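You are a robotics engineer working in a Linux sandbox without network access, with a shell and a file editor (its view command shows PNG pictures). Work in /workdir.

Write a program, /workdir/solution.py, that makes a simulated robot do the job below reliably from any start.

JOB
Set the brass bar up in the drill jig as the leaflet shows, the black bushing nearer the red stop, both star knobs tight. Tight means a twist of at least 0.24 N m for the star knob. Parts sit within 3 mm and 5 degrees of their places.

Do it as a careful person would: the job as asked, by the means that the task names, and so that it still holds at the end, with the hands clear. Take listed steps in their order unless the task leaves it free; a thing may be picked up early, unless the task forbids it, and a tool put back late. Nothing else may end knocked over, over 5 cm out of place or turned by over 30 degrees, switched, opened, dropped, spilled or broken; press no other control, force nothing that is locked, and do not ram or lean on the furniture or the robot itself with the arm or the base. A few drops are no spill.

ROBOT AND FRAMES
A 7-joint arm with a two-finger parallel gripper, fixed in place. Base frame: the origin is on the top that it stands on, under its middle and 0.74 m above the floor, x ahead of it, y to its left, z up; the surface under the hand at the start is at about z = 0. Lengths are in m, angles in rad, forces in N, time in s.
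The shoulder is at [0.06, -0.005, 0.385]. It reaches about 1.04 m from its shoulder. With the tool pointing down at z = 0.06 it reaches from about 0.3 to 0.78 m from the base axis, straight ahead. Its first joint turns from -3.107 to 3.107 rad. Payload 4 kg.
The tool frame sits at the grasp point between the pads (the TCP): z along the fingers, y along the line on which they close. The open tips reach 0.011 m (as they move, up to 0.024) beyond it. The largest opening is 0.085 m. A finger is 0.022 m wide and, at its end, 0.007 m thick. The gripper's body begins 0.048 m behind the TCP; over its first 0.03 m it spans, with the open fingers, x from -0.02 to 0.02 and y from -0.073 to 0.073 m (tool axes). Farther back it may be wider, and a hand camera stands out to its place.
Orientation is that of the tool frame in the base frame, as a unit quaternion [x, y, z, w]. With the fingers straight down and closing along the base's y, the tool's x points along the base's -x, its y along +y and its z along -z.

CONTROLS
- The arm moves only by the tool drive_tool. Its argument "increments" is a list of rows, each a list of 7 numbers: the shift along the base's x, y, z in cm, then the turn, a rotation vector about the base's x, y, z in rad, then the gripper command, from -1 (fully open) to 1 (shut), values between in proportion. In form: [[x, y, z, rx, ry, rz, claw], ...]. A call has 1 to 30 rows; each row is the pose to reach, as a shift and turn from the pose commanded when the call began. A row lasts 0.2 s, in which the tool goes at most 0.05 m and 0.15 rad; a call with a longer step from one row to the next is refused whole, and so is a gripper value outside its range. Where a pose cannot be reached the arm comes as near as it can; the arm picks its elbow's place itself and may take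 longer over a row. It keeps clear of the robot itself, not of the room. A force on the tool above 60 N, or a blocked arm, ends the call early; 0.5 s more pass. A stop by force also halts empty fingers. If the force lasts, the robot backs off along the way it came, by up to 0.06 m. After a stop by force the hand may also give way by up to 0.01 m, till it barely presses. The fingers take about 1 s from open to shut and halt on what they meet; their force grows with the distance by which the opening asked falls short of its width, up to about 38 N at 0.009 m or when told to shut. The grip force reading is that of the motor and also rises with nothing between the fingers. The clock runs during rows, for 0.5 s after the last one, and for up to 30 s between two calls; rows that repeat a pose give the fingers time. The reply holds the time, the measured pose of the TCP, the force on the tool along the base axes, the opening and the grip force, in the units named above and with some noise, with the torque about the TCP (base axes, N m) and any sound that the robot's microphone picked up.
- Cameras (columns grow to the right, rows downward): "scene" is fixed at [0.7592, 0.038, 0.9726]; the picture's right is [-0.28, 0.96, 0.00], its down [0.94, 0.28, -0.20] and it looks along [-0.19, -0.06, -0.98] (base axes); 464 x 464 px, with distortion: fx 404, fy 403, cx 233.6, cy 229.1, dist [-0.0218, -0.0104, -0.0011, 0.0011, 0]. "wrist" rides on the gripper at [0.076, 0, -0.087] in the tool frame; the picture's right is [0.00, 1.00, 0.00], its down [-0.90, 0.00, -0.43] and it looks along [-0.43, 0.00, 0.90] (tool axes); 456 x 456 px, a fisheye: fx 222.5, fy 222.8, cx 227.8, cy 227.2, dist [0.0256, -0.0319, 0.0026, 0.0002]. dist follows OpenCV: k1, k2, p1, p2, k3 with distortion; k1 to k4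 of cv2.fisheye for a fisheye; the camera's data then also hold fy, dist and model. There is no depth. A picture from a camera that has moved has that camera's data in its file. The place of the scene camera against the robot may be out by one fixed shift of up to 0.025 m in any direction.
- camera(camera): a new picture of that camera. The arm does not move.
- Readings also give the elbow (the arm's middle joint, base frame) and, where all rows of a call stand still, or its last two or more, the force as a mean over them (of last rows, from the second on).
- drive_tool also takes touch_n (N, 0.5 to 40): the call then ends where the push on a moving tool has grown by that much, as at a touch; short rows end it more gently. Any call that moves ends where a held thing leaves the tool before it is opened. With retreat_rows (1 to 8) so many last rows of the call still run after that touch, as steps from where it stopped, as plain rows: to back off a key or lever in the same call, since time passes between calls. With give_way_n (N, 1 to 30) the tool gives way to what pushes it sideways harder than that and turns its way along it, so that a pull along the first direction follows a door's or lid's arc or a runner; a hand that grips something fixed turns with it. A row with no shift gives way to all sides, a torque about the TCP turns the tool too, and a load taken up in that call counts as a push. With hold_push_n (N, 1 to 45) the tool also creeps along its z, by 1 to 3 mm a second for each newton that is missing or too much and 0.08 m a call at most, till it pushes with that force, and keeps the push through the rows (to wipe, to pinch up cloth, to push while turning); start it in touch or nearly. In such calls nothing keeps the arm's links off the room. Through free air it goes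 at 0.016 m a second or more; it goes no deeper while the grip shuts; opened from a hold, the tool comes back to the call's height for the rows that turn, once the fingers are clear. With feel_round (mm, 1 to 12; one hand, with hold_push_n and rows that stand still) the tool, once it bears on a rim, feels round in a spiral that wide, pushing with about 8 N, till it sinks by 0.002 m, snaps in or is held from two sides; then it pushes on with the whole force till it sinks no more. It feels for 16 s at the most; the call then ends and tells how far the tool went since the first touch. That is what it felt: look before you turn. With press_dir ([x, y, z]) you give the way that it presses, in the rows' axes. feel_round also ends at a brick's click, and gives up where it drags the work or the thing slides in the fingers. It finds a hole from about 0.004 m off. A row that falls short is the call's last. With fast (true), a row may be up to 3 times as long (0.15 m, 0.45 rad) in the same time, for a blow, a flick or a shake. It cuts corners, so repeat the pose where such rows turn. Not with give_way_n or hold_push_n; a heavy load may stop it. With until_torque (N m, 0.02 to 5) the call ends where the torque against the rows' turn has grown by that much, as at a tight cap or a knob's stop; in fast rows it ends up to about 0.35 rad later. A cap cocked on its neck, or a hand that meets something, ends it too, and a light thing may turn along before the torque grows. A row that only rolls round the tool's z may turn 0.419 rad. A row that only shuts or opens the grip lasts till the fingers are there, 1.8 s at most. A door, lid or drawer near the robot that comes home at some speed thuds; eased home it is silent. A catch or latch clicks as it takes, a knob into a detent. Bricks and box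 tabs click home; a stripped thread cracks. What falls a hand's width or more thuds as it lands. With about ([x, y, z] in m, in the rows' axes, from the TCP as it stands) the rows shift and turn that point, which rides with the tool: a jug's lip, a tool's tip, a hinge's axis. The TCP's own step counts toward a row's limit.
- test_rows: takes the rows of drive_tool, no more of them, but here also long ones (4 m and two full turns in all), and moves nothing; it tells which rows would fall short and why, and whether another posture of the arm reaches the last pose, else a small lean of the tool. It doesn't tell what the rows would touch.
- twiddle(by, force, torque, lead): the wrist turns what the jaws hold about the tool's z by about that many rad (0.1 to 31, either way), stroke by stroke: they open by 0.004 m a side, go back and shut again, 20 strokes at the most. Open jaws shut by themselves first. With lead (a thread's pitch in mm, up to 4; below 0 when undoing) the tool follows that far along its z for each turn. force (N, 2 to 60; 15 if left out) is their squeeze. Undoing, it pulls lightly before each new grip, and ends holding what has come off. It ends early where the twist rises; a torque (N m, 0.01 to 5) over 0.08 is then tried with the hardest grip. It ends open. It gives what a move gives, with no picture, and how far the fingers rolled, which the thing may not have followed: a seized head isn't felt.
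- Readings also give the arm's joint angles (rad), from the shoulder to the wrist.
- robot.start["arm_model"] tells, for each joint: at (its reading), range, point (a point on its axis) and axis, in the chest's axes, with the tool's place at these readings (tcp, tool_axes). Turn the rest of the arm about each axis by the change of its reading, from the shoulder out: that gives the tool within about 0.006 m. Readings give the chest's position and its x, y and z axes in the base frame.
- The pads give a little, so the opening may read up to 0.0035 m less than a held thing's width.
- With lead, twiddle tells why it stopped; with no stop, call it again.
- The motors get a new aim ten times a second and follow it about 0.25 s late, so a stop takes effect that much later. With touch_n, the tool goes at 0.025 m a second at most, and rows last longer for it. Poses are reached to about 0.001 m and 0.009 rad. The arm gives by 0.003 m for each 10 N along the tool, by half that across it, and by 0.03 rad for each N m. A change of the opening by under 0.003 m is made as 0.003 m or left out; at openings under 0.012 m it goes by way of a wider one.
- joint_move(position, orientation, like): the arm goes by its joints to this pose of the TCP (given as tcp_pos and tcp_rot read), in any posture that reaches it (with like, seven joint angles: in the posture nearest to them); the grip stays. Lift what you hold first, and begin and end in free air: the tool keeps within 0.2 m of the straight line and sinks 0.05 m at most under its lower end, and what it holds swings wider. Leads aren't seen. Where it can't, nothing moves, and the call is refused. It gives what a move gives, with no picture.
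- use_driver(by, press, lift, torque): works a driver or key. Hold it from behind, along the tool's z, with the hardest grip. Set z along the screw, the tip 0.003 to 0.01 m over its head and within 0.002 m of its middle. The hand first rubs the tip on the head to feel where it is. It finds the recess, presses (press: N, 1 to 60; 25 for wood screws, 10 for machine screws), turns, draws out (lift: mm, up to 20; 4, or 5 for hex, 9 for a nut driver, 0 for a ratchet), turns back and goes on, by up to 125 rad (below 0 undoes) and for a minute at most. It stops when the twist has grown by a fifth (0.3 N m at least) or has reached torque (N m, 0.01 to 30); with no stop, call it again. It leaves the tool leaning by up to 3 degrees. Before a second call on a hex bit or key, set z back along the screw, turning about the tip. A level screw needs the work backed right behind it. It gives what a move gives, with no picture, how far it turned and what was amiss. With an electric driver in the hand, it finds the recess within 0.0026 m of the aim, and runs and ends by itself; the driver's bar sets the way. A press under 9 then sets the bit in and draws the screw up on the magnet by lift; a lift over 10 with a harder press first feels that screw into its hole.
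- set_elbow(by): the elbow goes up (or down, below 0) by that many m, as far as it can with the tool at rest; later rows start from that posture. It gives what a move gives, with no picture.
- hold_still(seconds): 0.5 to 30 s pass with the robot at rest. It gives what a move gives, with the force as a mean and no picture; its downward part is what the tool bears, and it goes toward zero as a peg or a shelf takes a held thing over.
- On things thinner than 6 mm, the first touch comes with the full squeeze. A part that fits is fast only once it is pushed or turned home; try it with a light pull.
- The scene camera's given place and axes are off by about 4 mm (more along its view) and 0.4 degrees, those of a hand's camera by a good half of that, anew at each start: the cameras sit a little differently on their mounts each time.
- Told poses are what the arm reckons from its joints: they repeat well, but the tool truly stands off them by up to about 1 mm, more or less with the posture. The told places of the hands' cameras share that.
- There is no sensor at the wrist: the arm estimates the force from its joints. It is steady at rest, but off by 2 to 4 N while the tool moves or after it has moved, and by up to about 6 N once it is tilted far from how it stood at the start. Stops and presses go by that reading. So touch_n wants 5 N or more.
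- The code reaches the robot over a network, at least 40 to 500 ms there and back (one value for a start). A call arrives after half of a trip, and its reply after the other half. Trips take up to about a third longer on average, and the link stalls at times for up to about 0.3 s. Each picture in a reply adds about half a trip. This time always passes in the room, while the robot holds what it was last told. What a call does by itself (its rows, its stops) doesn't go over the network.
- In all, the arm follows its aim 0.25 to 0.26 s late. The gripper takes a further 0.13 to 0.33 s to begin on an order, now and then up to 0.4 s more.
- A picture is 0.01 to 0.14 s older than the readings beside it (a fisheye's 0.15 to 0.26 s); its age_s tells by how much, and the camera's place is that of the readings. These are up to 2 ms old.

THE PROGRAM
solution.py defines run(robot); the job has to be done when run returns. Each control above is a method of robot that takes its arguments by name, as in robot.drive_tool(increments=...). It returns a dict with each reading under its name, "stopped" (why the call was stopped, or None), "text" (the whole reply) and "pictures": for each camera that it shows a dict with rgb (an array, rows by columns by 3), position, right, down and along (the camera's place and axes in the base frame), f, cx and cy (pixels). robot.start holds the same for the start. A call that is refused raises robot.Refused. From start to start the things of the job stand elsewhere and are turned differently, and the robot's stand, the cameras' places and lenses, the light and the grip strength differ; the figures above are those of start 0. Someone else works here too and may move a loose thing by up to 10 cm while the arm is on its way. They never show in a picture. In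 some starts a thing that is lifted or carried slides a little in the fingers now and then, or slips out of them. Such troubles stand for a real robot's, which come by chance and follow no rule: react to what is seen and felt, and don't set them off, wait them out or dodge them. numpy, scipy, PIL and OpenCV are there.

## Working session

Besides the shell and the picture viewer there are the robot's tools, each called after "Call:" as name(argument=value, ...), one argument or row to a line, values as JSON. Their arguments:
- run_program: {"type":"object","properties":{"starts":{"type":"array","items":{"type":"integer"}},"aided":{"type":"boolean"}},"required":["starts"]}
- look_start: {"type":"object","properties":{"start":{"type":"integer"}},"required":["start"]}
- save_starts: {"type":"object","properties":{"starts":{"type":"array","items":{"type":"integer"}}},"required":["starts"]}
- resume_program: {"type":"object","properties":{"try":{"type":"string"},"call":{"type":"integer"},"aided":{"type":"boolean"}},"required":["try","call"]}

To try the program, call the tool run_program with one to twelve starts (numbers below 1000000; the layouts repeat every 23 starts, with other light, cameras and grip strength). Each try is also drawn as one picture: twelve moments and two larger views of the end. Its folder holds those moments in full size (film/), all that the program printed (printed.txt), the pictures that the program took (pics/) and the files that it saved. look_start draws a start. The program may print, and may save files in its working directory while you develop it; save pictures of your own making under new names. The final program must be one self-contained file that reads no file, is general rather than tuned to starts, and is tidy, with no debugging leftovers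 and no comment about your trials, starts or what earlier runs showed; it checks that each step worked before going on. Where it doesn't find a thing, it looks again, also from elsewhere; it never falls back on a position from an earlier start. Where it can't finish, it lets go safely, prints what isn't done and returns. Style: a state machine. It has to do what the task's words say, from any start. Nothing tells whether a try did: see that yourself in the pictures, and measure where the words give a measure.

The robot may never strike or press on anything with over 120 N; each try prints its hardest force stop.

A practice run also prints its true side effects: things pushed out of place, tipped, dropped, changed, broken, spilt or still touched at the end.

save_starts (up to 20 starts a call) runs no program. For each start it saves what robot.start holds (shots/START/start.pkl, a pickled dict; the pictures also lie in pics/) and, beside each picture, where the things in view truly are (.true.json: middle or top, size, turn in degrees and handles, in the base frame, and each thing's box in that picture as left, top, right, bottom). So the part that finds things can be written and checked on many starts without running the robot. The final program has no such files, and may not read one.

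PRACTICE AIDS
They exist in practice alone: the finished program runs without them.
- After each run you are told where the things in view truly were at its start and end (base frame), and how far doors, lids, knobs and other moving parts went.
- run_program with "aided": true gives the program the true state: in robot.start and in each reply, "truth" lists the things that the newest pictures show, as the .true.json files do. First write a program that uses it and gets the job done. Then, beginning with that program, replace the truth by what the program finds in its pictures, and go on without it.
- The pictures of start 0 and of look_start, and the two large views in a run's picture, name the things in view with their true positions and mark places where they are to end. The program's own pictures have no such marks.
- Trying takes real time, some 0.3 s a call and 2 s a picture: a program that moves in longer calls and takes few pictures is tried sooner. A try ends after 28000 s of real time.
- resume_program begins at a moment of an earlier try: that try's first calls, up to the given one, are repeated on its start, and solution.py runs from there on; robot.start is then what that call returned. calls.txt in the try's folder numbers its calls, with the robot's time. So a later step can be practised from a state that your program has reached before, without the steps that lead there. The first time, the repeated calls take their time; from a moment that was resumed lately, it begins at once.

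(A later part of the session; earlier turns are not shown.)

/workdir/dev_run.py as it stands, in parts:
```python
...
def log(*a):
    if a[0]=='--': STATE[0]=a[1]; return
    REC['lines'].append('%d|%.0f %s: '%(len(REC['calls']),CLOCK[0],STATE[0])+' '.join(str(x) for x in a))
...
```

```bash
cd /workdir; cat > lg.sh <<'E'
# lg.sh RUN lo hi
awk -F'|' -v a=$2 -v b=$3 '$1>=a && $1<=b' runs/$1/log.txt | grep -v "stroke\|: jig \|align: step\|found \[\]\|home?\|at grasp\|lift: lift" | cut -c1-${4:-190}
E
grep -n "==" runs/023_start26/log.txt | tail -1; sh lg.sh 023_start26 380 710 | tail -62
```

```text
110:283|682 choose: == black bushing
433|1054 set_down: held [ 0.2  0.3  0.1  0.1 -0.3 -0. ] 0.36 0.0195 T[-0.2 -0.5 -0.1]/180
435|1061 set_down: set down [ 0.3 -0.1  0.1  2.1 -0.9 -0. ] [-3.9 -0.7  7.8] None
444|1075 inspect: inspect black drill bushing [-100.  -180.2   21.9] [127.2 127.4   0. ] 0.54 0.45 T[-1.1 -0.4 -0.6]/180
444|1075 plan_grasp: plan 0.19 [  -0.  -180.    21.9] [127.2 127.4   0. ] open 0.038 tilts [0. 0.] grip [0.  0.  3.6] [ 0. -0.  0.]
449|1097 pick: hover [ 0.4  0.6  0.  -0.  -0.   0. ] 0.41
451|1102 pick: closed 0.02 30.8 [-1.1  1.   1.4]
456|1116 set_down: held [-0.3  0.4 -0.1 -0.2 -0.6 -0. ] 0.31 0.02 T[ 0.2 -0.8  0.3]/180
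458|1122 set_down: set down [0.5 0.6 0.3 4.5 4.6 0. ] [-3.  -1.1  6.6] None
467|1136 inspect: inspect black drill bushing [   0.7 -180.2   21.9] [127.2 127.4   0. ] 0.53 0.44 T[ 0.  -0.7 -0.6]/180
467|1136 plan_grasp: plan 0.19 [  -0.  -180.    21.9] [127.2 127.4   0. ] open 0.038 tilts [0. 0.] grip [0.  0.  3.6] [ 0. -0.  0.]
472|1154 pick: hover [ 0.   0.2  0.   0.   0.  -0. ] 0.44
474|1160 pick: closed 0.02 30.8 [-1.5  0.2  1.3]
479|1170 set_down: held [-0.2  0.7 -0.  -0.  -0.6  0. ] 0.32 0.02 T[-0.2 -0.9 -0.3]/180
481|1176 set_down: set down [ 0.5  0.8  0.1 -2.7 -1.7 -0. ] [-2.  -1.6  7.4] None
490|1191 inspect: inspect black drill bushing [   0.7 -180.3   21.9] [127.2 127.4   0. ] 0.53 0.44 T[-0.9 -0.7 -0.6]/180
490|1191 plan_grasp: plan 0.2 [-100.  -180.    21.9] [127.2 127.4   0. ] open 0.038 tilts [0. 0.] grip [0.  0.  3.6] [ 0. -0.  0.]
495|1210 pick: hover [-0.2  0.3 -0.   0.   0.  -0. ] 0.42
497|1215 pick: closed 0.0195 30.6 [-1.1  1.3  0.3]
502|1225 set_down: held [-0.2 -0.6 -0.   0.2 -0.6  0. ] 0.32 0.0195 T[-1.  -0.7 -0.5]/180
503|1228 set_down: set down [ 0.6  0.1 16.9 -1.7 -1.6 -0. ] [-0.9  0.6  3.7] stopped in row 3: the held thi
503|1228 set_down: TROUBLE the black drill bushing did not get down to the bench
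530|1285 compare: changes ['0.00 0.00 T[-294.9  357.3    4.7]/180', '0.00 0.00 T[-292.8  360.8    7.7]/180', '0.00 0.00 T[-332.2  404.7    4.7]/180', '0.02 0.01 T[-339.3  403.8   26.5]/180',
536|1309 inspect: inspect star knob [256.9   5.2   6. ] [  0.   -0.  -46.5] 0.45 0.46 T[-0.1 -0.3 -0.2]/0
542|1322 inspect: inspect star knob [ 314.1 -124.2    0.2] [  0.   -0.  -56.9] 0.47 0.5 T[ 0.4 -0.2 -0. ]/0
548|1335 search: found [('black', 0.53, 0.39, 'T[-0.2  0.  -0.6]/180')]
554|1346 inspect: inspect black drill bushing [-199.6 -223.3   21.9] [127.2 127.4   0. ] 0.52 0.44 T[-0.1 -0.1 -0.6]/180
554|1346 plan_grasp: plan 0.19 [  -0.  -180.    21.9] [127.2 127.4   0. ] open 0.038 tilts [0. 0.] grip [0.  0.  3.6] [ 0. -0.  0.]
559|1364 pick: hover [ 0.5  0.2 -0.  -0.  -0.   0. ] 0.33
561|1370 pick: closed 0.0195 30.6 [-2.   0.1  1.2]
564|1380 carry: TROUBLE a move was stopped: the held thing left the tool; the commanded pose is now the measured one
591|1438 compare: changes ['0.00 0.00 T[-307.1  239.     4.6]/180', '0.00 0.00 T[-306.8  250.1   22.7]/180', '0.00 0.00 T[-272.7  218.1    4.8]/180', '0.00 0.00 T[-270.3  218.3    8.4]/180',
598|1461 inspect: inspect black drill bushing [ -57.5 -200.9   21.9] [127.2 127.4   0. ] 0.53 0.43 T[-0.3 -0.9 -0.6]/180
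598|1461 plan_grasp: plan 0.19 [  -0.  -180.    21.9] [127.2 127.4   0. ] open 0.038 tilts [0. 0.] grip [0.  0.  3.6] [ 0. -0.  0.]
603|1479 pick: hover [-0.1  0.2  0.   0.   0.  -0. ] 0.43
605|1484 pick: closed 0.02 31.3 [-2.  -0.3  1. ]
610|1492 set_down: held [-0.   0.4  0.  -0.  -0.5  0. ] 0.31 0.02 T[-0.2 -0.8 -0.3]/180
612|1499 set_down: set down [0.2 0.3 0.5 2.5 0.2 0. ] [-2.7  0.   6.7] None
621|1513 inspect: inspect black drill bushing [   0.1 -179.8   21.9] [ 69.2 166.2   0. ] 0.53 0.45 T[-0.4 -0.3 -0.6]/180
621|1513 plan_grasp: plan 0.2 [-100.  -180.    21.9] [127.2 127.4   0. ] open 0.038 tilts [0. 0.] grip [0.  0.  3.6] [ 0. -0.  0.]
626|1532 pick: hover [ 0.1  0.2  0.   0.   0.  -0. ] 0.48
628|1538 pick: closed 0.02 30.9 [-1.   0.8  0.6]
633|1549 set_down: held [-0.2  0.4 -0.   0.3 -0.5  0. ] 0.28 0.02 T[-0.7 -0.6 -0.4]/180
635|1556 set_down: set down [-0.  -0.1  0.2 -5.4  1.2 -0. ] [-2.   0.2  1.9] stopped in row 13: the force o
644|1572 inspect: inspect black drill bushing [-100.6 -180.    21.9] [-68.8 166.3   0. ] 0.52 0.41 T[-0.3 -0.  -0.6]/180
644|1572 plan_grasp: plan 0.19 [  -0.  -180.    21.9] [127.2 127.4   0. ] open 0.038 tilts [0. 0.] grip [0.  0.  3.6] [ 0. -0.  0.]
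649|1589 pick: hover [ 0.1  0.2 -0.  -0.  -0.   0. ] 0.35
651|1595 pick: closed 0.02 31.1 [-0.7 -0.5  2. ]
656|1607 set_down: held [ 0.3 -0.4  0.1  0.3  0.2  0. ] 0.23 0.0195 T[-0.3 -0.4  1.1]/180
658|1614 set_down: set down [0.3 0.4 1.6 2.3 0.5 0. ] [-1.3  0.6  1.8] stopped in row 13: the force o
667|1627 inspect: inspect black drill bushing [   0.2 -180.1   21.9] [127.2 127.4   0. ] 0.54 0.44 T[-0.1 -0.2 -0.6]/180
667|1627 plan_grasp: plan 0.19 [  -0.  -180.    21.9] [127.2 127.4   0. ] open 0.038 tilts [0. 0.] grip [0.  0.  3.6] [ 0. -0.  0.]
671|1640 pick: hover [-0.   0.1  0.  -0.   0.   0. ] 0.42
673|1646 pick: closed 0.0195 30.9 [-1.5  0.3  1.5]
678|1652 set_down: held [-0.1 -0.1 -0.   0.1 -0.6  0. ] 0.35 0.0195 T[-0.8 -0.7 -0.6]/180
680|1659 set_down: set down [ 0.3  0.3 -0.1 -0.2  0.6  0. ] [-1.7  0.5  2.9] stopped in row 14: the force o
689|1672 inspect: inspect black drill bushing [   0.1 -180.4   21.9] [127.2 127.4   0. ] 0.53 0.46 T[-0.8 -0.3 -0.6]/180
689|1672 plan_grasp: plan 0.2 [-100.  -180.    21.9] [127.2 127.4   0. ] open 0.038 tilts [0. 0.] grip [0.  0.  3.6] [ 0. -0.  0.]
694|1693 pick: hover [ 0.1  0.5 -0.   0.  -0.  -0. ] 0.41
696|1699 pick: closed 0.0195 30.8 [-0.8  0.4  2.5]
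701|1712 set_down: held [ 0.3 -0.   0.1  0.1  0.5 -0. ] 0.17 0.0195 T[0.  0.5 1.5]/180
703|1718 set_down: set down [ 0.   0.1  2.  -0.4  2.8  0. ] [-1.6  0.2  2.5] stopped in row 13: the force o
706|1726 give_up: END ['black bushing', 'gold bushing', 'first star knob', 'second star knob'] cpu 341
```

```bash
cd /workdir && sh lg.sh 023_start45 100 275 | head -40; echo; sh lg.sh 023_start40 120 440 | head -40
```

```text
103|239 compare: changes ['0.50 0.45 T[-1.1  0.2 -0.4]/0', '0.49 0.44 T[-1.1  0.2 -0.4]/0']
111|262 inspect: inspect vee block [-45.   -0.1  26.3] [ 0.5  0.5 -1.4] 0.52 0.33 T[-1.1  0.3  0.2]/0
117|275 check_seat: seated 0.58 0.58 T[-1.3 -0.1 -0.2]/0
117|275 choose: == vee block by the pin
124|297 inspect: inspect vee block [-181.8   20.     3.4] [  1.4 -14.9   5.4] 0.39 0.34 T[-0.7  0.8 -0.1]/15
124|297 plan_grasp: plan 0.31 direct open 0.062 tilts [25. 10.] grip [ 3.3  0.  31.6] [  -0. -170.   -0.]
129|315 pick: hover [-0.5 -0.4 -0.   0.  -0.   7.1] 0.4
131|320 pick: closed 0.0443 33.6 [-1.5 -0.6 -2.5]
135|328 carry: TROUBLE a move was stopped: the held thing left the tool; the commanded pose is now the measured one
161|373 compare: changes ['0.43 0.36 T[-1.   0.3 -0.1]/0', '0.43 0.36 T[-1.   0.3 -0.1]/0']
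168|405 inspect: inspect vee block [-145.4   12.1    6. ] [-0.  -0.  42.5] 0.24 0.14 T[-44.   28.   -0.1]/0
168|405 plan_grasp: plan 0.18 direct open 0.062 tilts [10. 10.] grip [-3.3  0.  31.6] [  0. 170.   0.]
173|433 pick: hover [ 0.4  0.6 -0.  -0.   0.   0.3] 0.01
173|433 pick: TROUBLE the vee block is not seen where it was
181|455 inspect: inspect vee block [-130.1   -4.4   27.9] [ 50.  -93.2 -93.1] 0.08 0.02 T[-36.1  24.2   6.9]/0
181|455 inspect: gone
181|455 inspect: found [('vee b', 0.41, 0.32, 'T[-0.7  0.5 -0.1]/0')]
206|512 compare: changes ['0.46 0.17 T[-1.   0.6 -0.1]/0', '0.43 0.17 T[-1.   0.6 -0.1]/0', '0.10 0.04 T[-43.8  11.9  -0.1]/0', '0.11 0.05 T[-48.6  24.5 -14.1]/0', '0.09 0.05 T[ 6.1 27.8  4.
213|550 inspect: inspect vee block [-45.   -0.4  25.9] [ 0.2  0.4 -1.2] 0.57 0.21 T[-1.   0.1 -0.2]/0
217|575 drag: drag [17. 17.  0.] [ 0.1 -0.2 -2.9 -0.8  1.8 -1.4] [0.4 1.6 1.4] None
218|578 drag: dragged [17.  16.9 -2.5 -0.8  1.8 -1.4] [-2.8  0.8  1.4] None
226|590 inspect: inspect vee block [-45.4  -0.4  26.3] [ 0.5  0.4 -1.5] 0.5 0.21 T[-1.2 -0.2  0.2]/0
229|610 drag: drag [17. 17.  0.] [-0.7 -0.4 -2.6 -1.8 -0.8  0.5] [-1.8 -0.7  1.1] None
230|612 drag: dragged [17.4 17.5 -2.7 -1.8 -0.8  0.5] [-1.6  0.1  1.2] None
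238|624 inspect: inspect vee block [-45.4  -0.3  26.3] [ 0.5  0.4 -1.4] 0.48 0.2 T[-1.3 -0.2  0.2]/0
241|644 drag: drag [17. 17.  0.] [-0.  -0.3 -3.  -0.8  1.8 -4. ] [-0.6  1.  -0.7] None
242|646 drag: dragged [16.8 17.  -2.8 -0.8  1.8 -4. ] [-2.  -0.5 -1. ] None
250|659 inspect: inspect vee block [-45.4  -0.3  26.2] [ 0.4  0.6 -1.4] 0.46 0.19 T[-1.3 -0.1  0.1]/0
253|679 drag: drag [17. 17.  0.] [-0.  -0.4 -3.2 -1.5  3.7  0.5] [-0.9  0.9 -0.4] None
254|681 drag: dragged [17.2 16.6 -3.  -1.5  3.7  0.5] [-1.1  1.1  0.2] None
262|694 inspect: inspect vee block [-45.3  -0.4  26.5] [ 0.6  0.6 -1.4] 0.48 0.21 T[-1.1 -0.1  0.4]/0
265|713 drag: drag [17. 17.  0.] [ 0.1 -0.4 -3.3  0.   0.  -1.4] [-1.9  0.3  0.6] None
266|716 drag: dragged [16.9 17.2 -2.9  0.   0.  -1.4] [-3.1 -0.1  1.5] None
274|728 inspect: inspect vee block [-45.5  -0.4  26.3] [ 0.5  0.4 -1.4] 0.49 0.21 T[-1.2 -0.3  0.2]/0
275|743 give_up: END ['vee block by the pin', 'stop pin', 'brass bar', 'bushing plate', 'black bushing', 'gold bushing', 'first star knob', 'second star knob'] cpu 237

121|237 check_seat: seated 0.45 0.45 T[-0.9  0.3 -0.3]/0
121|237 choose: == stop pin
130|252 inspect: inspect stop pin [394.5  83.6   6. ] [-0. -0. -0.] 0.25 0.12 T[-1.1 -0.  -0.4]/0
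130|252 plan_grasp: plan 0.24 direct open 0.028 tilts [0.  0.1] grip [ 0.   0.  65.7] [  0. 180.   0.]
136|265 pick: hover [0.2 0.5 0.  0.  0.  0. ] 0.27
138|270 pick: closed 0.0101 22.2 [-0.5  0.7 -0.7]
141|276 carry: INJECT drop at [271.7  11.   95.5]
143|279 carry: TROUBLE injected drop of the stop pin
168|323 compare: changes ['0.18 0.11 T[-0.7  0.7 -0.9]/0', '0.17 0.11 T[-0.7  0.7 -0.9]/0', '0.00 0.00 T[-234.  -248.4   52.5]/0', '0.00 0.00 T[-235.  -244.4   52.5]/0', '0.00 0.00 T[-173.6 
174|340 inspect: inspect black drill bushing [361.3 -43.5   5. ] [ -0.   -0.1 -44.9] 0.46 0.36 T[ 0.1  0.5 -1.1]/0
180|350 inspect: inspect star knob [299.2  -2.1   6. ] [ -0.   -0.1 -37.9] 0.39 0.38 T[-1.1  1.  -0.4]/0
186|369 inspect: inspect star knob [ 365.2 -190.9    0.6] [ -0.   -0.1 -31.3] 0.35 0.37 T[-1.   0.9 -0. ]/0
210|418 search: found [('stop ', 0.22, 0.18, 'T[ -30.8 -136.7  -23.4]/0')]
216|432 inspect: inspect stop pin [125.  -65.8  10.9] [ 0.2 90.  -0.3] 0.16 0.08 T[ -30.5 -137.4  -23.4]/0
216|432 inspect: gone
222|449 search: found [('stop ', 0.3, 0.19, 'T[ -27.1 -139.7  -23.4]/0')]
228|459 inspect: inspect stop pin [125.  -70.3  10.9] [ 0.1 90.  -0.1] 0.32 0.17 T[ -27.5 -140.6  -23.4]/0
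228|459 plan_grasp: plan 2.29 [-140.  -200.    -0.3] [ -0.   -0.1 -44.9] open 0.028 tilts [45. 45.] grip [27.5  0.  57.7] [  -0. -135.   -0.]
234|476 pick: hover [ 0.7 -1.2  0.   0.  -0.   1.8] 0.09
234|476 pick: TROUBLE the stop pin is not seen where it was
242|489 inspect: inspect stop pin [125.  -69.4  10.9] [127.2  -0.  127.3] 0.31 0.17 T[ -28.1 -139.9  -23.4]/0
242|489 inspect: gone
242|489 inspect: found [('stop ', 0.38, 0.23, 'T[ -54.5 -160.9  -23.4]/0')]
267|536 compare: changes ['0.18 0.11 T[-0.9  1.2 -0.9]/0', '0.17 0.11 T[-0.9  1.3 -0.9]/0', '0.00 0.00 T[-236.3 -244.2   52.5]/0', '0.00 0.00 T[-237.3 -240.2   52.5]/0', '0.22 0.09 T[-162.1 
273|550 inspect: inspect stop pin [ 89.1 -65.7  10.9] [ 0.1 90.  -0.1] 0.13 0.07 T[ -56.1 -162.7  -23.4]/0
273|550 inspect: gone
291|596 search: found [('stop ', 0.21, 0.17, 'T[ -44.7 -150.1  -23.4]/0')]
297|610 inspect: inspect stop pin [105.6 -65.8  10.9] [ 0.1 90.  -0.1] 0.22 0.12 T[ -44.3 -151.1  -23.4]/0
297|610 inspect: gone
310|640 search: found [('stop ', 0.37, 0.23, 'T[ -29.  -134.4  -23.4]/0')]
316|654 inspect: inspect stop pin [127.4 -65.8  10.9] [ 3.2 89.9 -3.3] 0.12 0.08 T[ -27.6 -137.1  -23.4]/0
316|654 inspect: gone
437|951 give_up: END ['stop pin', 'brass bar', 'bushing plate', 'black bushing', 'gold bushing', 'first star knob', 'second star knob'] cpu 334
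```

```bash
cd /workdir && wc -l src/*.py && cat src/60_job.py
```

```text
     6 src/00_head.py
   218 src/10_geometry.py
    88 src/20_things.py
   171 src/25_kinds.py
   223 src/30_vision.py
   222 src/35_finding.py
   269 src/40_arm.py
   188 src/50_plan.py
   166 src/55_site.py
   620 src/60_job.py
  2171 total


# ---------------------------------------------------------------- the job

HOVER_GAP = 0.008       # between a held part and what it is to go onto, for the last look
TOUCH = 8.0             # N
DRAG = 0.024            # a round part rolls half as far as the fingers go on top of it
TIGHT = 0.45            # N m; the reading is rough, so this is well over what the job asks
PROBES = MM * np.vstack([(0, 0, 0), 2 * circle(6)[[0, 3, 1, 4, 2, 5]], (4, 0, 0), (-4, 0, 0)])
THREAD_PITCH = 1.25 * MM
THREAD_LENGTH = 7.5 * MM
MOST_TURN = 60          # rad, well over what the thread takes
SIXTH = np.pi / 3
STROKES = SIXTH * np.array([0.5, 1.5, 2.5])     # a knob that follows these looks different after
KNOB_CLEARANCE = 0.013  # by which the fingers open to go back round a knob
LEAST_SHARE = 0.15      # of a part's edges, to confirm that it is where it is expected
MOST_SETBACKS = 12      # for one seat
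LEAFLET_ZONE, TUB_ZONE = (-0.05, 0.35, 0.27, 0.39), (0.58, 0.70, -0.02, 0.14)
PARTS_ZONE = (-0.35, 0.55, -0.3, 0.3)


class Thread:
    """The hand's way round a stud. Angles count clockwise from where the knob was set on."""

    def __init__(self, knob, tool, drop):
        self.stud, self.drop = pose(knob[:3, 3]), max(0, drop)
        self.grasp = inverse(self.stud) @ tool
        self.angle = 0.0                # of the hand
        self.turned = 0.0               # in all strokes
        self.end = self.stroke = 0.0    # the hand's last angle, and the longest stroke up to it

    def tool(self, by, advance):
        """The tool's pose that much further round, with the knob turned on by the advance."""
        sunk = min(self.drop, (self.turned + advance) * THREAD_PITCH / (2 * np.pi))
        return self.stud @ flat_pose(0, 0, -sunk, -self.angle - by) @ self.grasp


class Job:
    """The state machine. Each state is a method that returns the next state, or None at the end."""

    def __init__(self, robot):
        self.robot, self.site = robot, Site(robot)
        self.arm = self.site.arm
        self.wide_views = []
        self.seat = self.part = self.plan = self.thread = None
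        self.seated_tool = None     # the tool's pose when the held part is home
        self.grasped = None         # the held part's pose in the tool frame when it was taken
        self.unseen_at = None       # where a part was last not made out from above it
        self.lost = set()           # the kinds of which a part has gone since it was seen
        self.searches = {}          # for each kind of part, the places left to look for one
        self.setbacks = self.misses = 0

    def run(self):
        state = self.find_jig
        while state:
            log("--", state.__name__)
            try:
                state = state()
            except (Trouble, self.robot.Refused) as trouble:
                print(f"{state.__name__}: {trouble}")
                log("TROUBLE", trouble)
                self.setbacks += 1
                if state == self.give_up:
                    break
                state = self.recover if self.setbacks <= MOST_SETBACKS else self.give_up
        for seat in self.empty_seats():
            print(f"Not done: the {seat.name} is not in place.")

    def empty_seats(self):
        return [seat for seat in SEATS if all(part.seat is not seat for part in self.site.parts)]

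    # ------------------------------------------------------------ getting to know the bench

    def find_jig(self):
        """Looks from where the hand is, then higher up with the wrist rolled, then from elsewhere."""
        arm, site = self.arm, self.site
        here, view = np.array((*arm.pose[:2, 3], 0.36)), site.look()
        tools = [hand_pose(place, -EZ, turn(roll * EZ) @ place)
                 for place in (here, (0.5, 0, 0.36), (0.35, -0.3, 0.36), (0.4, 0.25, 0.36))
                 for roll in (0, 2, -2)]
        while True:
            jig, share = find_jig(view)
            log("jig found", round(share, 2))
            if share > 0.3:
                site.board, site.jig, self.wide_views = jig, jig, [view]
                return self.find_furniture
            self.rise_to(0.36)
            while tools and not site.travel(tools[0], site.room(), 0.02):
                tools.pop(0)
            if not tools:
                print("The jig is nowhere to be seen.")
                return None
            view = site.look()
            tools.pop(0)

    def rise_to(self, height):
        if self.arm.pose[2, 3] < height - 0.005:
            self.arm.move(shifted(self.arm.aim, (height - self.arm.pose[2, 3]) * EZ))

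    def find_furniture(self):
        site = self.site
        self.rise_to(0.33)
        for target in ((0.47, 0.05, 0.01), (0.3, 0.1, 0.01), (0.08, 0.12, 0.01)):
            self.wide_views += site.look_at(apply(site.board, target), 0.42)
        self.place_furniture()
        site.unknown = 0.045
        site.parts = [Part(PIN, site.board @ pose(np.array((*PIN_SOCKET, BOARD_TOP)) * MM), certain=True)]
        return self.calibrate_camera

    def place_furniture(self):
        """Fits the leaflet and the tub. Where one is not made out, its whole zone is kept clear of."""
        site = self.site
        site.furniture = NO_SOLIDS
        for shape, zone in ((LEAFLET, LEAFLET_ZONE), (TUB, TUB_ZONE)):
            others = JIG.body.at(site.jig) + STAND + site.furniture
            place, share = find_standing(shape, site.board, zone, self.wide_views, others)
            log("furniture", fmt(inverse(site.board) @ place), round(share, 2))
            corners = [site.board @ pose((x, y, 0)) for x in zone[:2] for y in zone[2:]]
            for place in [place] if share > LEAST_SHARE else corners:
                site.furniture += shape.body.at(place)
        site.mat = mat_hue(site.board, self.wide_views, JIG.body.at(site.jig) + STAND)

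    def calibrate_camera(self):
        site, views = self.site, []
        middle = apply(site.jig, (0, 0, 0.046))
        side = -1 if wrist_roll(self.arm.pose) < 0 else 1
        for distance, roll in ((0.24, 0.7), (0.18, 2.3), (0.15, 1.3), (0.15, -0.7), (0.18, -2.3)):
            views += site.look_at(middle, distance, views[-2:], roll=side * roll)
        correction, jig = calibrate(JIG, site.jig, views)
        log("calibration", fmt(correction), fmt(jig), round(fit(JIG, jig, views)[1], 2))
        if len(views) < 3 or fit(JIG, jig, views)[1] < 0.28:
            raise Trouble("the jig does not look as expected from close by")
        site.parts[0].place = jig @ inverse(site.board) @ site.parts[0].place
        site.correction, site.board, site.jig = correction, jig, jig
        for view in self.wide_views:
            view.pose = view.told @ correction
        self.place_furniture()
        return self.survey

    def survey(self):
        site, views = self.site, []
        site.open_hand()
        for x, y in ((-0.17, 0.09), (-0.17, -0.07), (0.14, -0.12), (0.38, -0.12), (0.4, 0.06), (0.14, 0.15)):
            views += site.look_at(apply(site.board, (x, y, 0.01)), 0.27)
        site.parts = site.seated() + site.loose(PIN)
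        site.add_parts(views, site.board, PARTS_ZONE)
        site.remember("bench", views)
        site.unknown = 0
        site.remember("jig", self.watch_jig())
        return self.choose

    # ------------------------------------------------------------ finding the next part

    def choose(self):
        site, empty = self.site, self.empty_seats()
        if not empty:
            return self.finish
        if empty[0] is not self.seat:
            self.seat, self.setbacks = empty[0], 0
            log("==", self.seat.name)
        if self.lost:
            return self.compare
        kind = self.seat.kind
        self.part = max(site.loose(kind), default=None, key=lambda part: (site.is_on_jig(part), part.merit))
        if self.part:
            return self.inspect
        doubtful = [part for part in site.loose() if part.kind in lookalikes(kind) and not part.inspected]
        self.part = min(doubtful, key=lambda part: part.merit, default=None)
        return self.inspect if self.part else self.search

    def forget(self, part, last_place):
        """Drops a part from what is known. If it really was there, it is sought from there."""
        self.site.parts.remove(part)
        if part.certain or part.inspected or part.merit > 0.25:
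            self.lost.add(part.kind)
            self.plan_search(part.kind, last_place)

    def plan_search(self, kind, origin):
        """Lists the places to look for a missing part, from where it was last outward."""
        site = self.site
        places = apply(site.board, lattice(-0.32, 0.48, -0.24, 0.24, 0.16).reshape(-1, 3))
        places = places[(site.furniture + STAND).distance(places + 0.01 * EZ) > 0]
        places = np.vstack([origin * (1, 1, 0), places])
        self.searches[kind] = sorted(places, key=lambda place: np.linalg.norm(place - origin))

    def compare(self):
        """Looks for a lost part by what has changed on the bench."""
        site, kind = self.site, self.lost.pop()
        self.rise_to(0.13)
        site.open_hand()
        part = site.finder(site.repeat_views(), sort=ChangeFinder).find(kind, site.board, PARTS_ZONE)
        if part and not site.is_mirage(part):
            part.certain = True
            site.parts.append(part)
        return self.choose

    def search(self):
        site, kind = self.site, self.seat.kind
        if kind not in self.searches:
            self.plan_search(kind, apply(site.board, (0.15, 0, 0)))
        if not self.searches[kind]:
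            print(f"The {kind.name} is nowhere to be seen.")
            return self.give_up
        site.open_hand()
        spot = self.searches[kind].pop(0)
        views = site.look_round(spot + (site.floor().tops(spot[None])[0] + 0.01) * EZ, 0.21)
        if views:
            site.add_parts_near(views, spot, 0.13)
        return self.choose

    def watch_jig(self):
        """Views of the jig from two sides, by which its place is brought up to date."""
        site = self.site
        site.open_hand()
        for distance in (0.15, 0.26):
            views = site.look_round(apply(site.jig, (0, 0, 0.105)), distance)
            if views and site.refit_jig(views):
                return views
        jig, share = max((find_jig(view, on_board=False) for view in views),
                         key=lambda result: result[1], default=(None, 0))
        if share < 0.28:
            raise Trouble("the jig is not to be seen")
        site.move_jig(jig)
        return views

    def inspect(self):
        site, part = self.site, self.part
        site.open_hand()
        views = site.look_round(part.middle, 0.15 + part.kind.radius / 2, part)
        if not views:
            self.forget(part, part.middle)
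            raise Trouble(f"found no place from which to see the {part.kind.name}")
        found = self.recognise(part, views)
        if not found:
            log("gone")
            self.forget(part, part.middle)
            site.add_parts_near(views, part.middle, 0.13)
            return self.choose
        found.place, found.inspected, found.certain = found.kind.squared_up(found.place), True, part.certain
        self.part = site.parts[site.parts.index(part)] = found
        self.update_neighbours(views)
        if found.kind is not self.seat.kind:
            return self.choose
        if np.linalg.norm(found.middle - part.middle) > 0.015:
            raise Trouble(f"the {part.kind.name} is not where it seemed to be")
        if found.kind is not KNOB and self.is_home(found.place):
            return self.check_seat
        return self.plan_grasp

    def recognise(self, part, views):
        """What close views show where the part was last seen, or None."""
        finder, kind = self.site.finder(views, part), part.kind
        if kind is not PIN:
            kinds = [kind] if part.certain else [other for other in lookalikes(kind) if other is not PIN]
            found = finder.identify(kinds, part.middle, part)
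        elif part.place[2, 2] ** 2 > 0.98:      # it mirrors what is round it, and may be in a socket
            found = finder.refine(PIN, PIN.levelled(part.place), views, FLAT)
        else:
            found = finder.settle(finder.refine(PIN, part.place, views), views)
        log("inspect", found.kind.name, fmt(inverse(self.site.board) @ found.place), round(found.share, 2), round(found.merit, 2), off(found))
        if found.merit > Finder.LEAST_MERIT or part.certain and found.share > LEAST_SHARE:
            return found
        return None

    def update_neighbours(self, views):
        site = self.site
        for other in site.loose():
            if other is not self.part and np.linalg.norm(other.middle - self.part.middle) < 0.13:
                finder = site.finder(views, other)
                found = finder.settle(finder.refine(other.kind, other.place, views), views)
                if found.merit > max(Finder.LEAST_MERIT, 0.7 * other.merit) and other.kind is not PIN:
                    other.place = found.place
        site.add_parts_near(views, self.part.middle, 0.09)

    def is_home(self, place, raised=0.0):
        """Whether a part with this place sits in the present seat, or at most so much above."""
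        kind, home = self.seat.kind, self.site.jig @ self.seat.place
        height = np.clip(place[2, 3] - home[2, 3], 0, raised)
        distance, angle = kind.offset(place, shifted(home, height * EZ))
        if kind is KNOB:
            angle = angle_between(place[:3, 2], EZ)
        log("home?", round(distance * 1000, 1), round(np.degrees(angle), 1), round(height * 1000, 1))
        return distance < 0.0025 and angle < 0.075

    # ------------------------------------------------------------ planning

    def seat_goal(self):
        seat = self.seat
        return Goal(self.site.jig @ seat.place, seat.depth + HOVER_GAP,
                    0.2 if seat.kind is KNOB else 0.65, seat)

    def staging_goals(self):
        """Lists of places to set the part down for a new grip: upright first, then other ways."""
        kind = self.part.kind
        spots = list(self.site.free_spots(self.part))
        spots = (spots[self.setbacks % 3:] or spots)[:2]
        for rest in kind.rests:
            headings = spins(1 if kind.is_round and abs(rest[2, 2]) > 0.99 else 8)
            places = [pose(spot) @ heading @ rest for spot in spots for heading in headings]
            yield [Goal(place) for place in places
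                   if kind is BAR or place[:3, 2] @ unit(place[:3, 3] * (1, 1, 0)) < 0.2]

    def plan_grasp(self):
        part = self.part
        planner = GraspPlanner(self.arm.kinematics, self.site.obstacles(part))
        roll = 2.5 * np.sin(2 * self.setbacks) if self.setbacks else wrist_roll(self.arm.pose)
< truncated lines 319-354 >
... fingertip(0)))
        ways = sorted(DRAG * circle(24), key=lambda way: -things.gap(skin + way))
        for way, side in product(ways[:5], (1, -1)):
            tool = hand_pose(top - 2 * MM * unit(way), -EZ, side * way)
            if (min(room.gap(tool), room.gap(shifted(tool, way))) > LEAST_GAP
                    and site.travel(shifted(tool, 0.025 * EZ), site.room(), 0)):
                arm.move(shifted(tool, -0.003 * EZ), stride=0.0015, touch_n=TOUCH)
                log("drag", way * 1000, difference(arm.pose, tool) * 1000, arm.force, str(arm.stopped)[:30])
                if arm.stopped:
                    arm.move(shifted(arm.aim, -1.5 * MM * EZ))
                arm.move(shifted(arm.aim, way), stride=0.003, touch_n=20)
                log("dragged", difference(arm.pose, tool) * 1000, arm.force, str(arm.stopped)[:30])
                arm.move(shifted(arm.aim, 0.04 * EZ), stride=0.004)
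                part.place = shifted(part.place, way / 2)
                return self.inspect
        return self.survey

    def pick(self):
        arm, site, part, taking = self.arm, self.site, self.part, self.plan.taking
        arm.set_opening(taking.opening)
        if not site.travel(taking.hover, site.room(), 0, taking.joints):
            raise Trouble(f"found no way to the {part.kind.name}")
        grasp = inverse(part.place) @ taking.tool
        self.confirm_place(part)
        arm.move(part.place @ grasp, touch_n=TOUCH)
        log("at grasp", difference(arm.pose, part.place @ grasp) * 1000, str(arm.stopped)[:30], arm.force)
        if np.linalg.norm((arm.pose - part.place @ grasp)[:3, 3]) > 0.003:
            arm.move(taking.hover)
            raise Trouble(f"the fingers met something on the way to the {part.kind.name}")
        self.grasped = inverse(arm.pose) @ part.place
        arm.set_opening(0)
        log("closed", arm.opening, arm.reply["grip_force"], arm.force)
        if abs(arm.opening - self.plan.grip.width) > 0.0035:
            if arm.opening < 0.003:
                self.forget(part, part.middle)
                site.mirages.append(part)
            arm.set_opening(taking.opening)
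            arm.move(taking.hover)
            raise Trouble(f"the fingers did not close on the {part.kind.name}")
        site.load, site.held, part.certain = part, self.grasped, part.kind is PIN
        if part.kind is KNOB and self.is_home(part.place, THREAD_LENGTH):
            self.seated_tool = shifted(arm.aim, (self.plan.goal.place - part.place)[2, 3] * EZ)
            return self.start_thread
        return self.lift

    def confirm_place(self, part):
        """A last look from above. Where that shows too little, a second inspection has to do."""
        place, share = fit(part.kind.shape, part.place, [self.site.look()], self.site.screens(part),
                           firmness([0.003, 0.003, 0.0001, 0.001, 0.001, 0.02]))
        log("hover", difference(place, part.place) * 1000, round(share, 2))
        if share > LEAST_SHARE and part.kind.offset(place, part.place)[0] < 0.004:
            part.place = part.kind.nearest_twin(place, part.place)
        elif self.unseen_at is None or np.linalg.norm(self.unseen_at - part.middle) > 0.003:
            self.unseen_at = part.middle
            raise Trouble(f"the {part.kind.name} is not seen where it was")

    def lift(self):
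        arm, taking = self.arm, self.plan.taking
        arm.move(shifted(arm.aim, 0.02 * EZ), stride=0.005, touch_n=25)
        log("lift", arm.opening, arm.force, arm.stopped)
        self.site.check_move()
        arm.move(shifted(arm.aim, 0.6 * (taking.hover - taking.tool)[:3, 3]))
        self.site.check_move()
        return self.carry

    def is_holding(self):
        return self.arm.claw > 0.9 and self.arm.opening > self.plan.grip.width - 0.005

    def look_at_load(self):
        """A new view, by which the held part's pose is brought up to date."""
        site, kind, view = self.site, self.part.kind, self.site.look()
        if not self.is_holding():
            raise Trouble(f"the {kind.name} has slipped out")
        tool = self.arm.pose
        place, share = fit(kind.shape, tool @ self.grasped, [view],
                           prior=firmness([0.0003, 0.001, 0.0002, 0.004, 0.003, 0.004], tool[:3, :3]))
        site.held = inverse(tool) @ kind.nearest_twin(place, tool @ self.grasped)
        log("held", difference(site.held, self.grasped) * 1000, round(share, 2), self.arm.opening, off(Part(kind, place)))
        return view

    def carry(self):
        site, leaving = self.site, self.plan.leaving
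        room = site.room()
        if not any(site.travel(shifted(leaving.hover, rise * EZ), room, 0, leaving.joints)
                   for rise in (0.022, 0.01, 0)):
            self.misses += 1
            raise Trouble(f"found no way to carry the {self.part.kind.name}")
        return self.align if self.plan.goal.seat else self.set_down

    def set_down(self):
        arm, site, plan = self.arm, self.site, self.plan
        self.look_at_load()
        tool = self.part.kind.nearest_twin(plan.goal.place, arm.pose @ site.held) @ inverse(site.held)
        arm.move(shifted(tool, 0.015 * EZ), touch_n=TOUCH)
        if not arm.stopped:
            arm.move(shifted(tool, -0.003 * EZ), stride=0.0015, touch_n=TOUCH)
        log("set down", difference(arm.pose, tool) * 1000, arm.force, str(arm.stopped)[:30])
        if not self.is_holding() or arm.pose[2, 3] - tool[2, 3] > 0.025:
            raise Trouble(f"the {self.part.kind.name} did not get down to the bench")
        self.let_go()
        self.setbacks += 1
        return self.inspect if self.setbacks <= MOST_SETBACKS else self.give_up

    def let_go(self):
        arm, site = self.arm, self.site
        if site.load:
            site.load.place = arm.pose @ site.held
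            arm.set_opening(self.plan.leaving.opening)
        site.load = None
        arm.move(shifted(arm.aim, 0.045 * EZ), stride=0.008)

    # ------------------------------------------------------------ putting in

    def align(self):
        """Brings the part over its seat, with both in the same picture."""
        arm, site, seat = self.arm, self.site, self.seat
        for _ in range(5):
            if not site.refit_jig([self.look_at_load()]):
                self.watch_jig()
                self.setbacks += 1
                return self.plan_leaving
            home = seat.kind.nearest_twin(site.jig @ seat.place, arm.pose @ site.held)
            self.seated_tool = home @ inverse(site.held)
            hover = shifted(self.seated_tool, (seat.depth + HOVER_GAP) * EZ)
            step = difference(hover, arm.pose)
            log("step", step * 1000)
            if np.linalg.norm(step[:3]) < 2 * MM and np.linalg.norm(step[3:]) < 0.02:
                return self.insert
            arm.move(hover, touch_n=TOUCH)
        self.misses += 1
        raise Trouble(f"the {seat.kind.name} does not come to rest over its seat")

    def insert(self):
        """Lowers the part till it bears. If that is on a rim, tries again a little to the side."""
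        arm, seat = self.arm, self.seat
        slack = 1.8 * MM + (THREAD_LENGTH + MM) * (seat.kind is KNOB)
        level = hand_pose((0, 0, 0), -EZ, np.cross(arm.pose[:3, 1], -EZ))
        for aside in apply(level, PROBES):
            tool = shifted(self.seated_tool, aside)
            arm.move(shifted(tool, (seat.depth + 0.006) * EZ), touch_n=TOUCH)
            for force in (TOUCH, 2 * TOUCH):
                arm.move(shifted(tool, -0.003 * force / TOUCH * EZ), stride=0.0015, touch_n=force)
                log("down", (aside * 1000).round(1), difference(arm.pose, tool) * 1000, arm.force, str(arm.stopped)[:20], arm.opening)
                if not self.is_holding():
                    raise Trouble(f"the {seat.kind.name} has slipped out")
                short = arm.pose[2, 3] - tool[2, 3]
                if short < slack:
                    self.seated_tool = tool
                    return self.start_thread if seat.kind is KNOB else self.release
                if short > min(seat.depth - 2.5 * MM, 8.5 * MM):
                    break
            else:       # it has entered its seat, but has slid in the fingers or sticks
                self.let_go()
                self.setbacks += 1
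                return self.inspect
            arm.move(shifted(arm.aim, 0.009 * EZ))
        self.misses += 1
        raise Trouble(f"the {seat.kind.name} does not go into its seat")

    def release(self):
        self.let_go()
        return self.check_seat

    def check_seat(self):
        """Makes sure from two sides that the part sits in its seat, and does not just lie on it."""
        site, part, views = self.site, self.part, self.watch_jig()
        finder, home = site.finder(views, part), site.jig @ self.seat.place
        start = pose(home[:3, 3], part.place[:3, :3]) if part.kind is KNOB else home
        seated = finder.refine(part.kind, start, views, SEATED)
        cocked = finder.cocked_near(part.kind, start, views)
        log("seated", round(seated.share, 2), round(cocked.share, 2), off(seated))
        if seated.share < max(LEAST_SHARE, 0.7 * cocked.share) or not self.is_home(seated.place):
            part.place = cocked.place
            raise Trouble(f"the {part.kind.name} is not seen in its seat")
        part.place, part.seat = seated.place if part.kind is KNOB else home, self.seat
        site.remember("jig", views)
        return self.choose

    # ------------------------------------------------------------ screwing a knob down

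    def start_thread(self):
        """Finds how far the hand can go round the stud, and makes a first stroke without letting go."""
        arm, site = self.arm, self.site
        self.part.place, site.load = arm.aim @ site.held, None
        self.thread = thread = Thread(self.part.place, arm.aim, arm.pose[2, 3] - self.seated_tool[2, 3])
        room = Room(arm.kinematics, site.obstacles(self.part), self.plan.grip.width + KNOB_CLEARANCE)
        behind, thread.end = (room.free_turn(lambda angle: thread.tool(sense * angle, np.inf), arm.joints)
                              for sense in (-1, 1))
        thread.stroke = max((angle for angle in STROKES if angle <= behind + thread.end), default=0)
        log("window", round(behind, 1), round(thread.end, 1), round(thread.drop * 1000, 1))
        if not thread.stroke:
            raise Trouble("there is no room to turn the star knob")
        self.turn_knob(thread.end, 0.14)
        return self.run_down

    def run_down(self):
        if self.thread.turned > MOST_TURN:
            self.let_go()
            raise Trouble("the star knob does not come tight")
        held_back = self.stroke(self.thread.stroke, self.plan.grip.width - 0.004, 0.14)
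        return self.draw_tight if held_back else self.run_down

    def draw_tight(self):
        """It is tight when, twice running, it withstands the full grip or the set twist."""
        tight = all(self.stroke(STROKES[0], 0, 0.03) for _ in range(2))
        return self.release if tight else self.run_down

    def stroke(self, angle, opening, stride):
        """Takes a new grip and turns; True if the knob held back."""
        arm, thread = self.arm, self.thread
        back = thread.angle + angle - thread.end
        if back > 0:
            thread.angle -= arm.sweep(lambda by: thread.tool(-by, 0), back, 0.14)
            self.site.check_move()
        arm.set_opening(opening)
        if abs(arm.opening - self.plan.grip.width) > 0.0035:
            self.let_go()
            raise Trouble("the star knob is not between the fingers")
        return self.turn_knob(angle, stride)

    def turn_knob(self, angle, stride):
        """Turns, lets go and looks; True if the twist rose or the knob stayed behind the fingers."""
        arm, site, thread, knob = self.arm, self.site, self.thread, self.part
        before = thread.tool(0, 0)
        done = arm.sweep(lambda by: thread.tool(by, by), angle, stride, until_torque=TIGHT)
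        twist_rose = arm.stopped is not None
        torque = arm.reply["ft_torque"][2]
        thread.angle, thread.turned = thread.angle + done, thread.turned + done
        arm.set_opening(self.plan.grip.width + KNOB_CLEARANCE)
        followed = thread.tool(0, 0) @ inverse(before) @ knob.place
        view, screens = site.look(), site.screens(knob)
        prior = firmness([0.001, 0.001, 0.0001, 0.002, 0.002, 0.2])
        starts = search(KNOB.shape, followed @ spins(72)[:12], grid(0.002, 0.001), [view], screens)
        knob.place, share = max((fit(KNOB.shape, start, [view], screens, prior) for start, _ in starts[:4]),
                                key=lambda result: result[1])
        lag = KNOB.offset(knob.place, followed)[1]
        log("stroke", round(done, 2), round(thread.turned, 1), "lag", round(np.degrees(lag)), round(share, 2), "tz", torque, twist_rose, "yaw", round(np.degrees(np.arctan2(knob.place[1, 0], knob.place[0, 0])) % 60), [t["yaw"] % 60 for t in TRUTH[0] if t["name"] == "star knob" and np.linalg.norm(t["centre"] - knob.middle) < 0.01], off(knob))
        return twist_rose or lag > SIXTH / 4

    # ------------------------------------------------------------ setbacks and endings

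    def recover(self):
        arm, site = self.arm, self.site
        if site.mat is None or site.unknown:
            site.jig, site.furniture, site.unknown = None, NO_SOLIDS, 0.28
            return self.find_jig
        if site.load and not self.is_holding():
            part, site.load = site.load, None
            last_place = apply(arm.pose @ site.held, part.kind.middle)
            if np.linalg.norm((last_place - part.middle)[:2]) > 0.02:
                part.certain = True
                self.forget(part, last_place)
        if site.room().gap(arm.pose) < 0.02 or arm.stopped:
            arm.move(shifted(arm.aim, 0.03 * EZ), stride=0.008, touch_n=25)
        return self.plan_leaving if site.load else self.choose

    def give_up(self):
        """Lowers what is in the hand till it bears, lets go, and draws the hand away."""
        arm, site = self.arm, self.site
        if site.load:
            arm.move(shifted(arm.aim, -(arm.pose @ site.held)[2, 3] * EZ - 0.02 * EZ), touch_n=TOUCH)
            self.let_go()
        arm.move(shifted(arm.aim, 0.06 * EZ), touch_n=25)

    def finish(self):
        """Draws the hand away and takes a last look at every part."""
        site = self.site
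        views = self.watch_jig()
        for part in site.seated():
            self.seat = part.seat
            place, share = fit(part.kind.shape, part.place, views, site.screens(part), SEATED)
            log("final", part.seat.name, round(share, 2))
            if not self.is_home(place):
                print(f"The {part.seat.name} seems to have shifted.")
        self.arm.move(shifted(self.arm.aim, 0.05 * EZ))


def run(robot):
    Job(robot).run()
```

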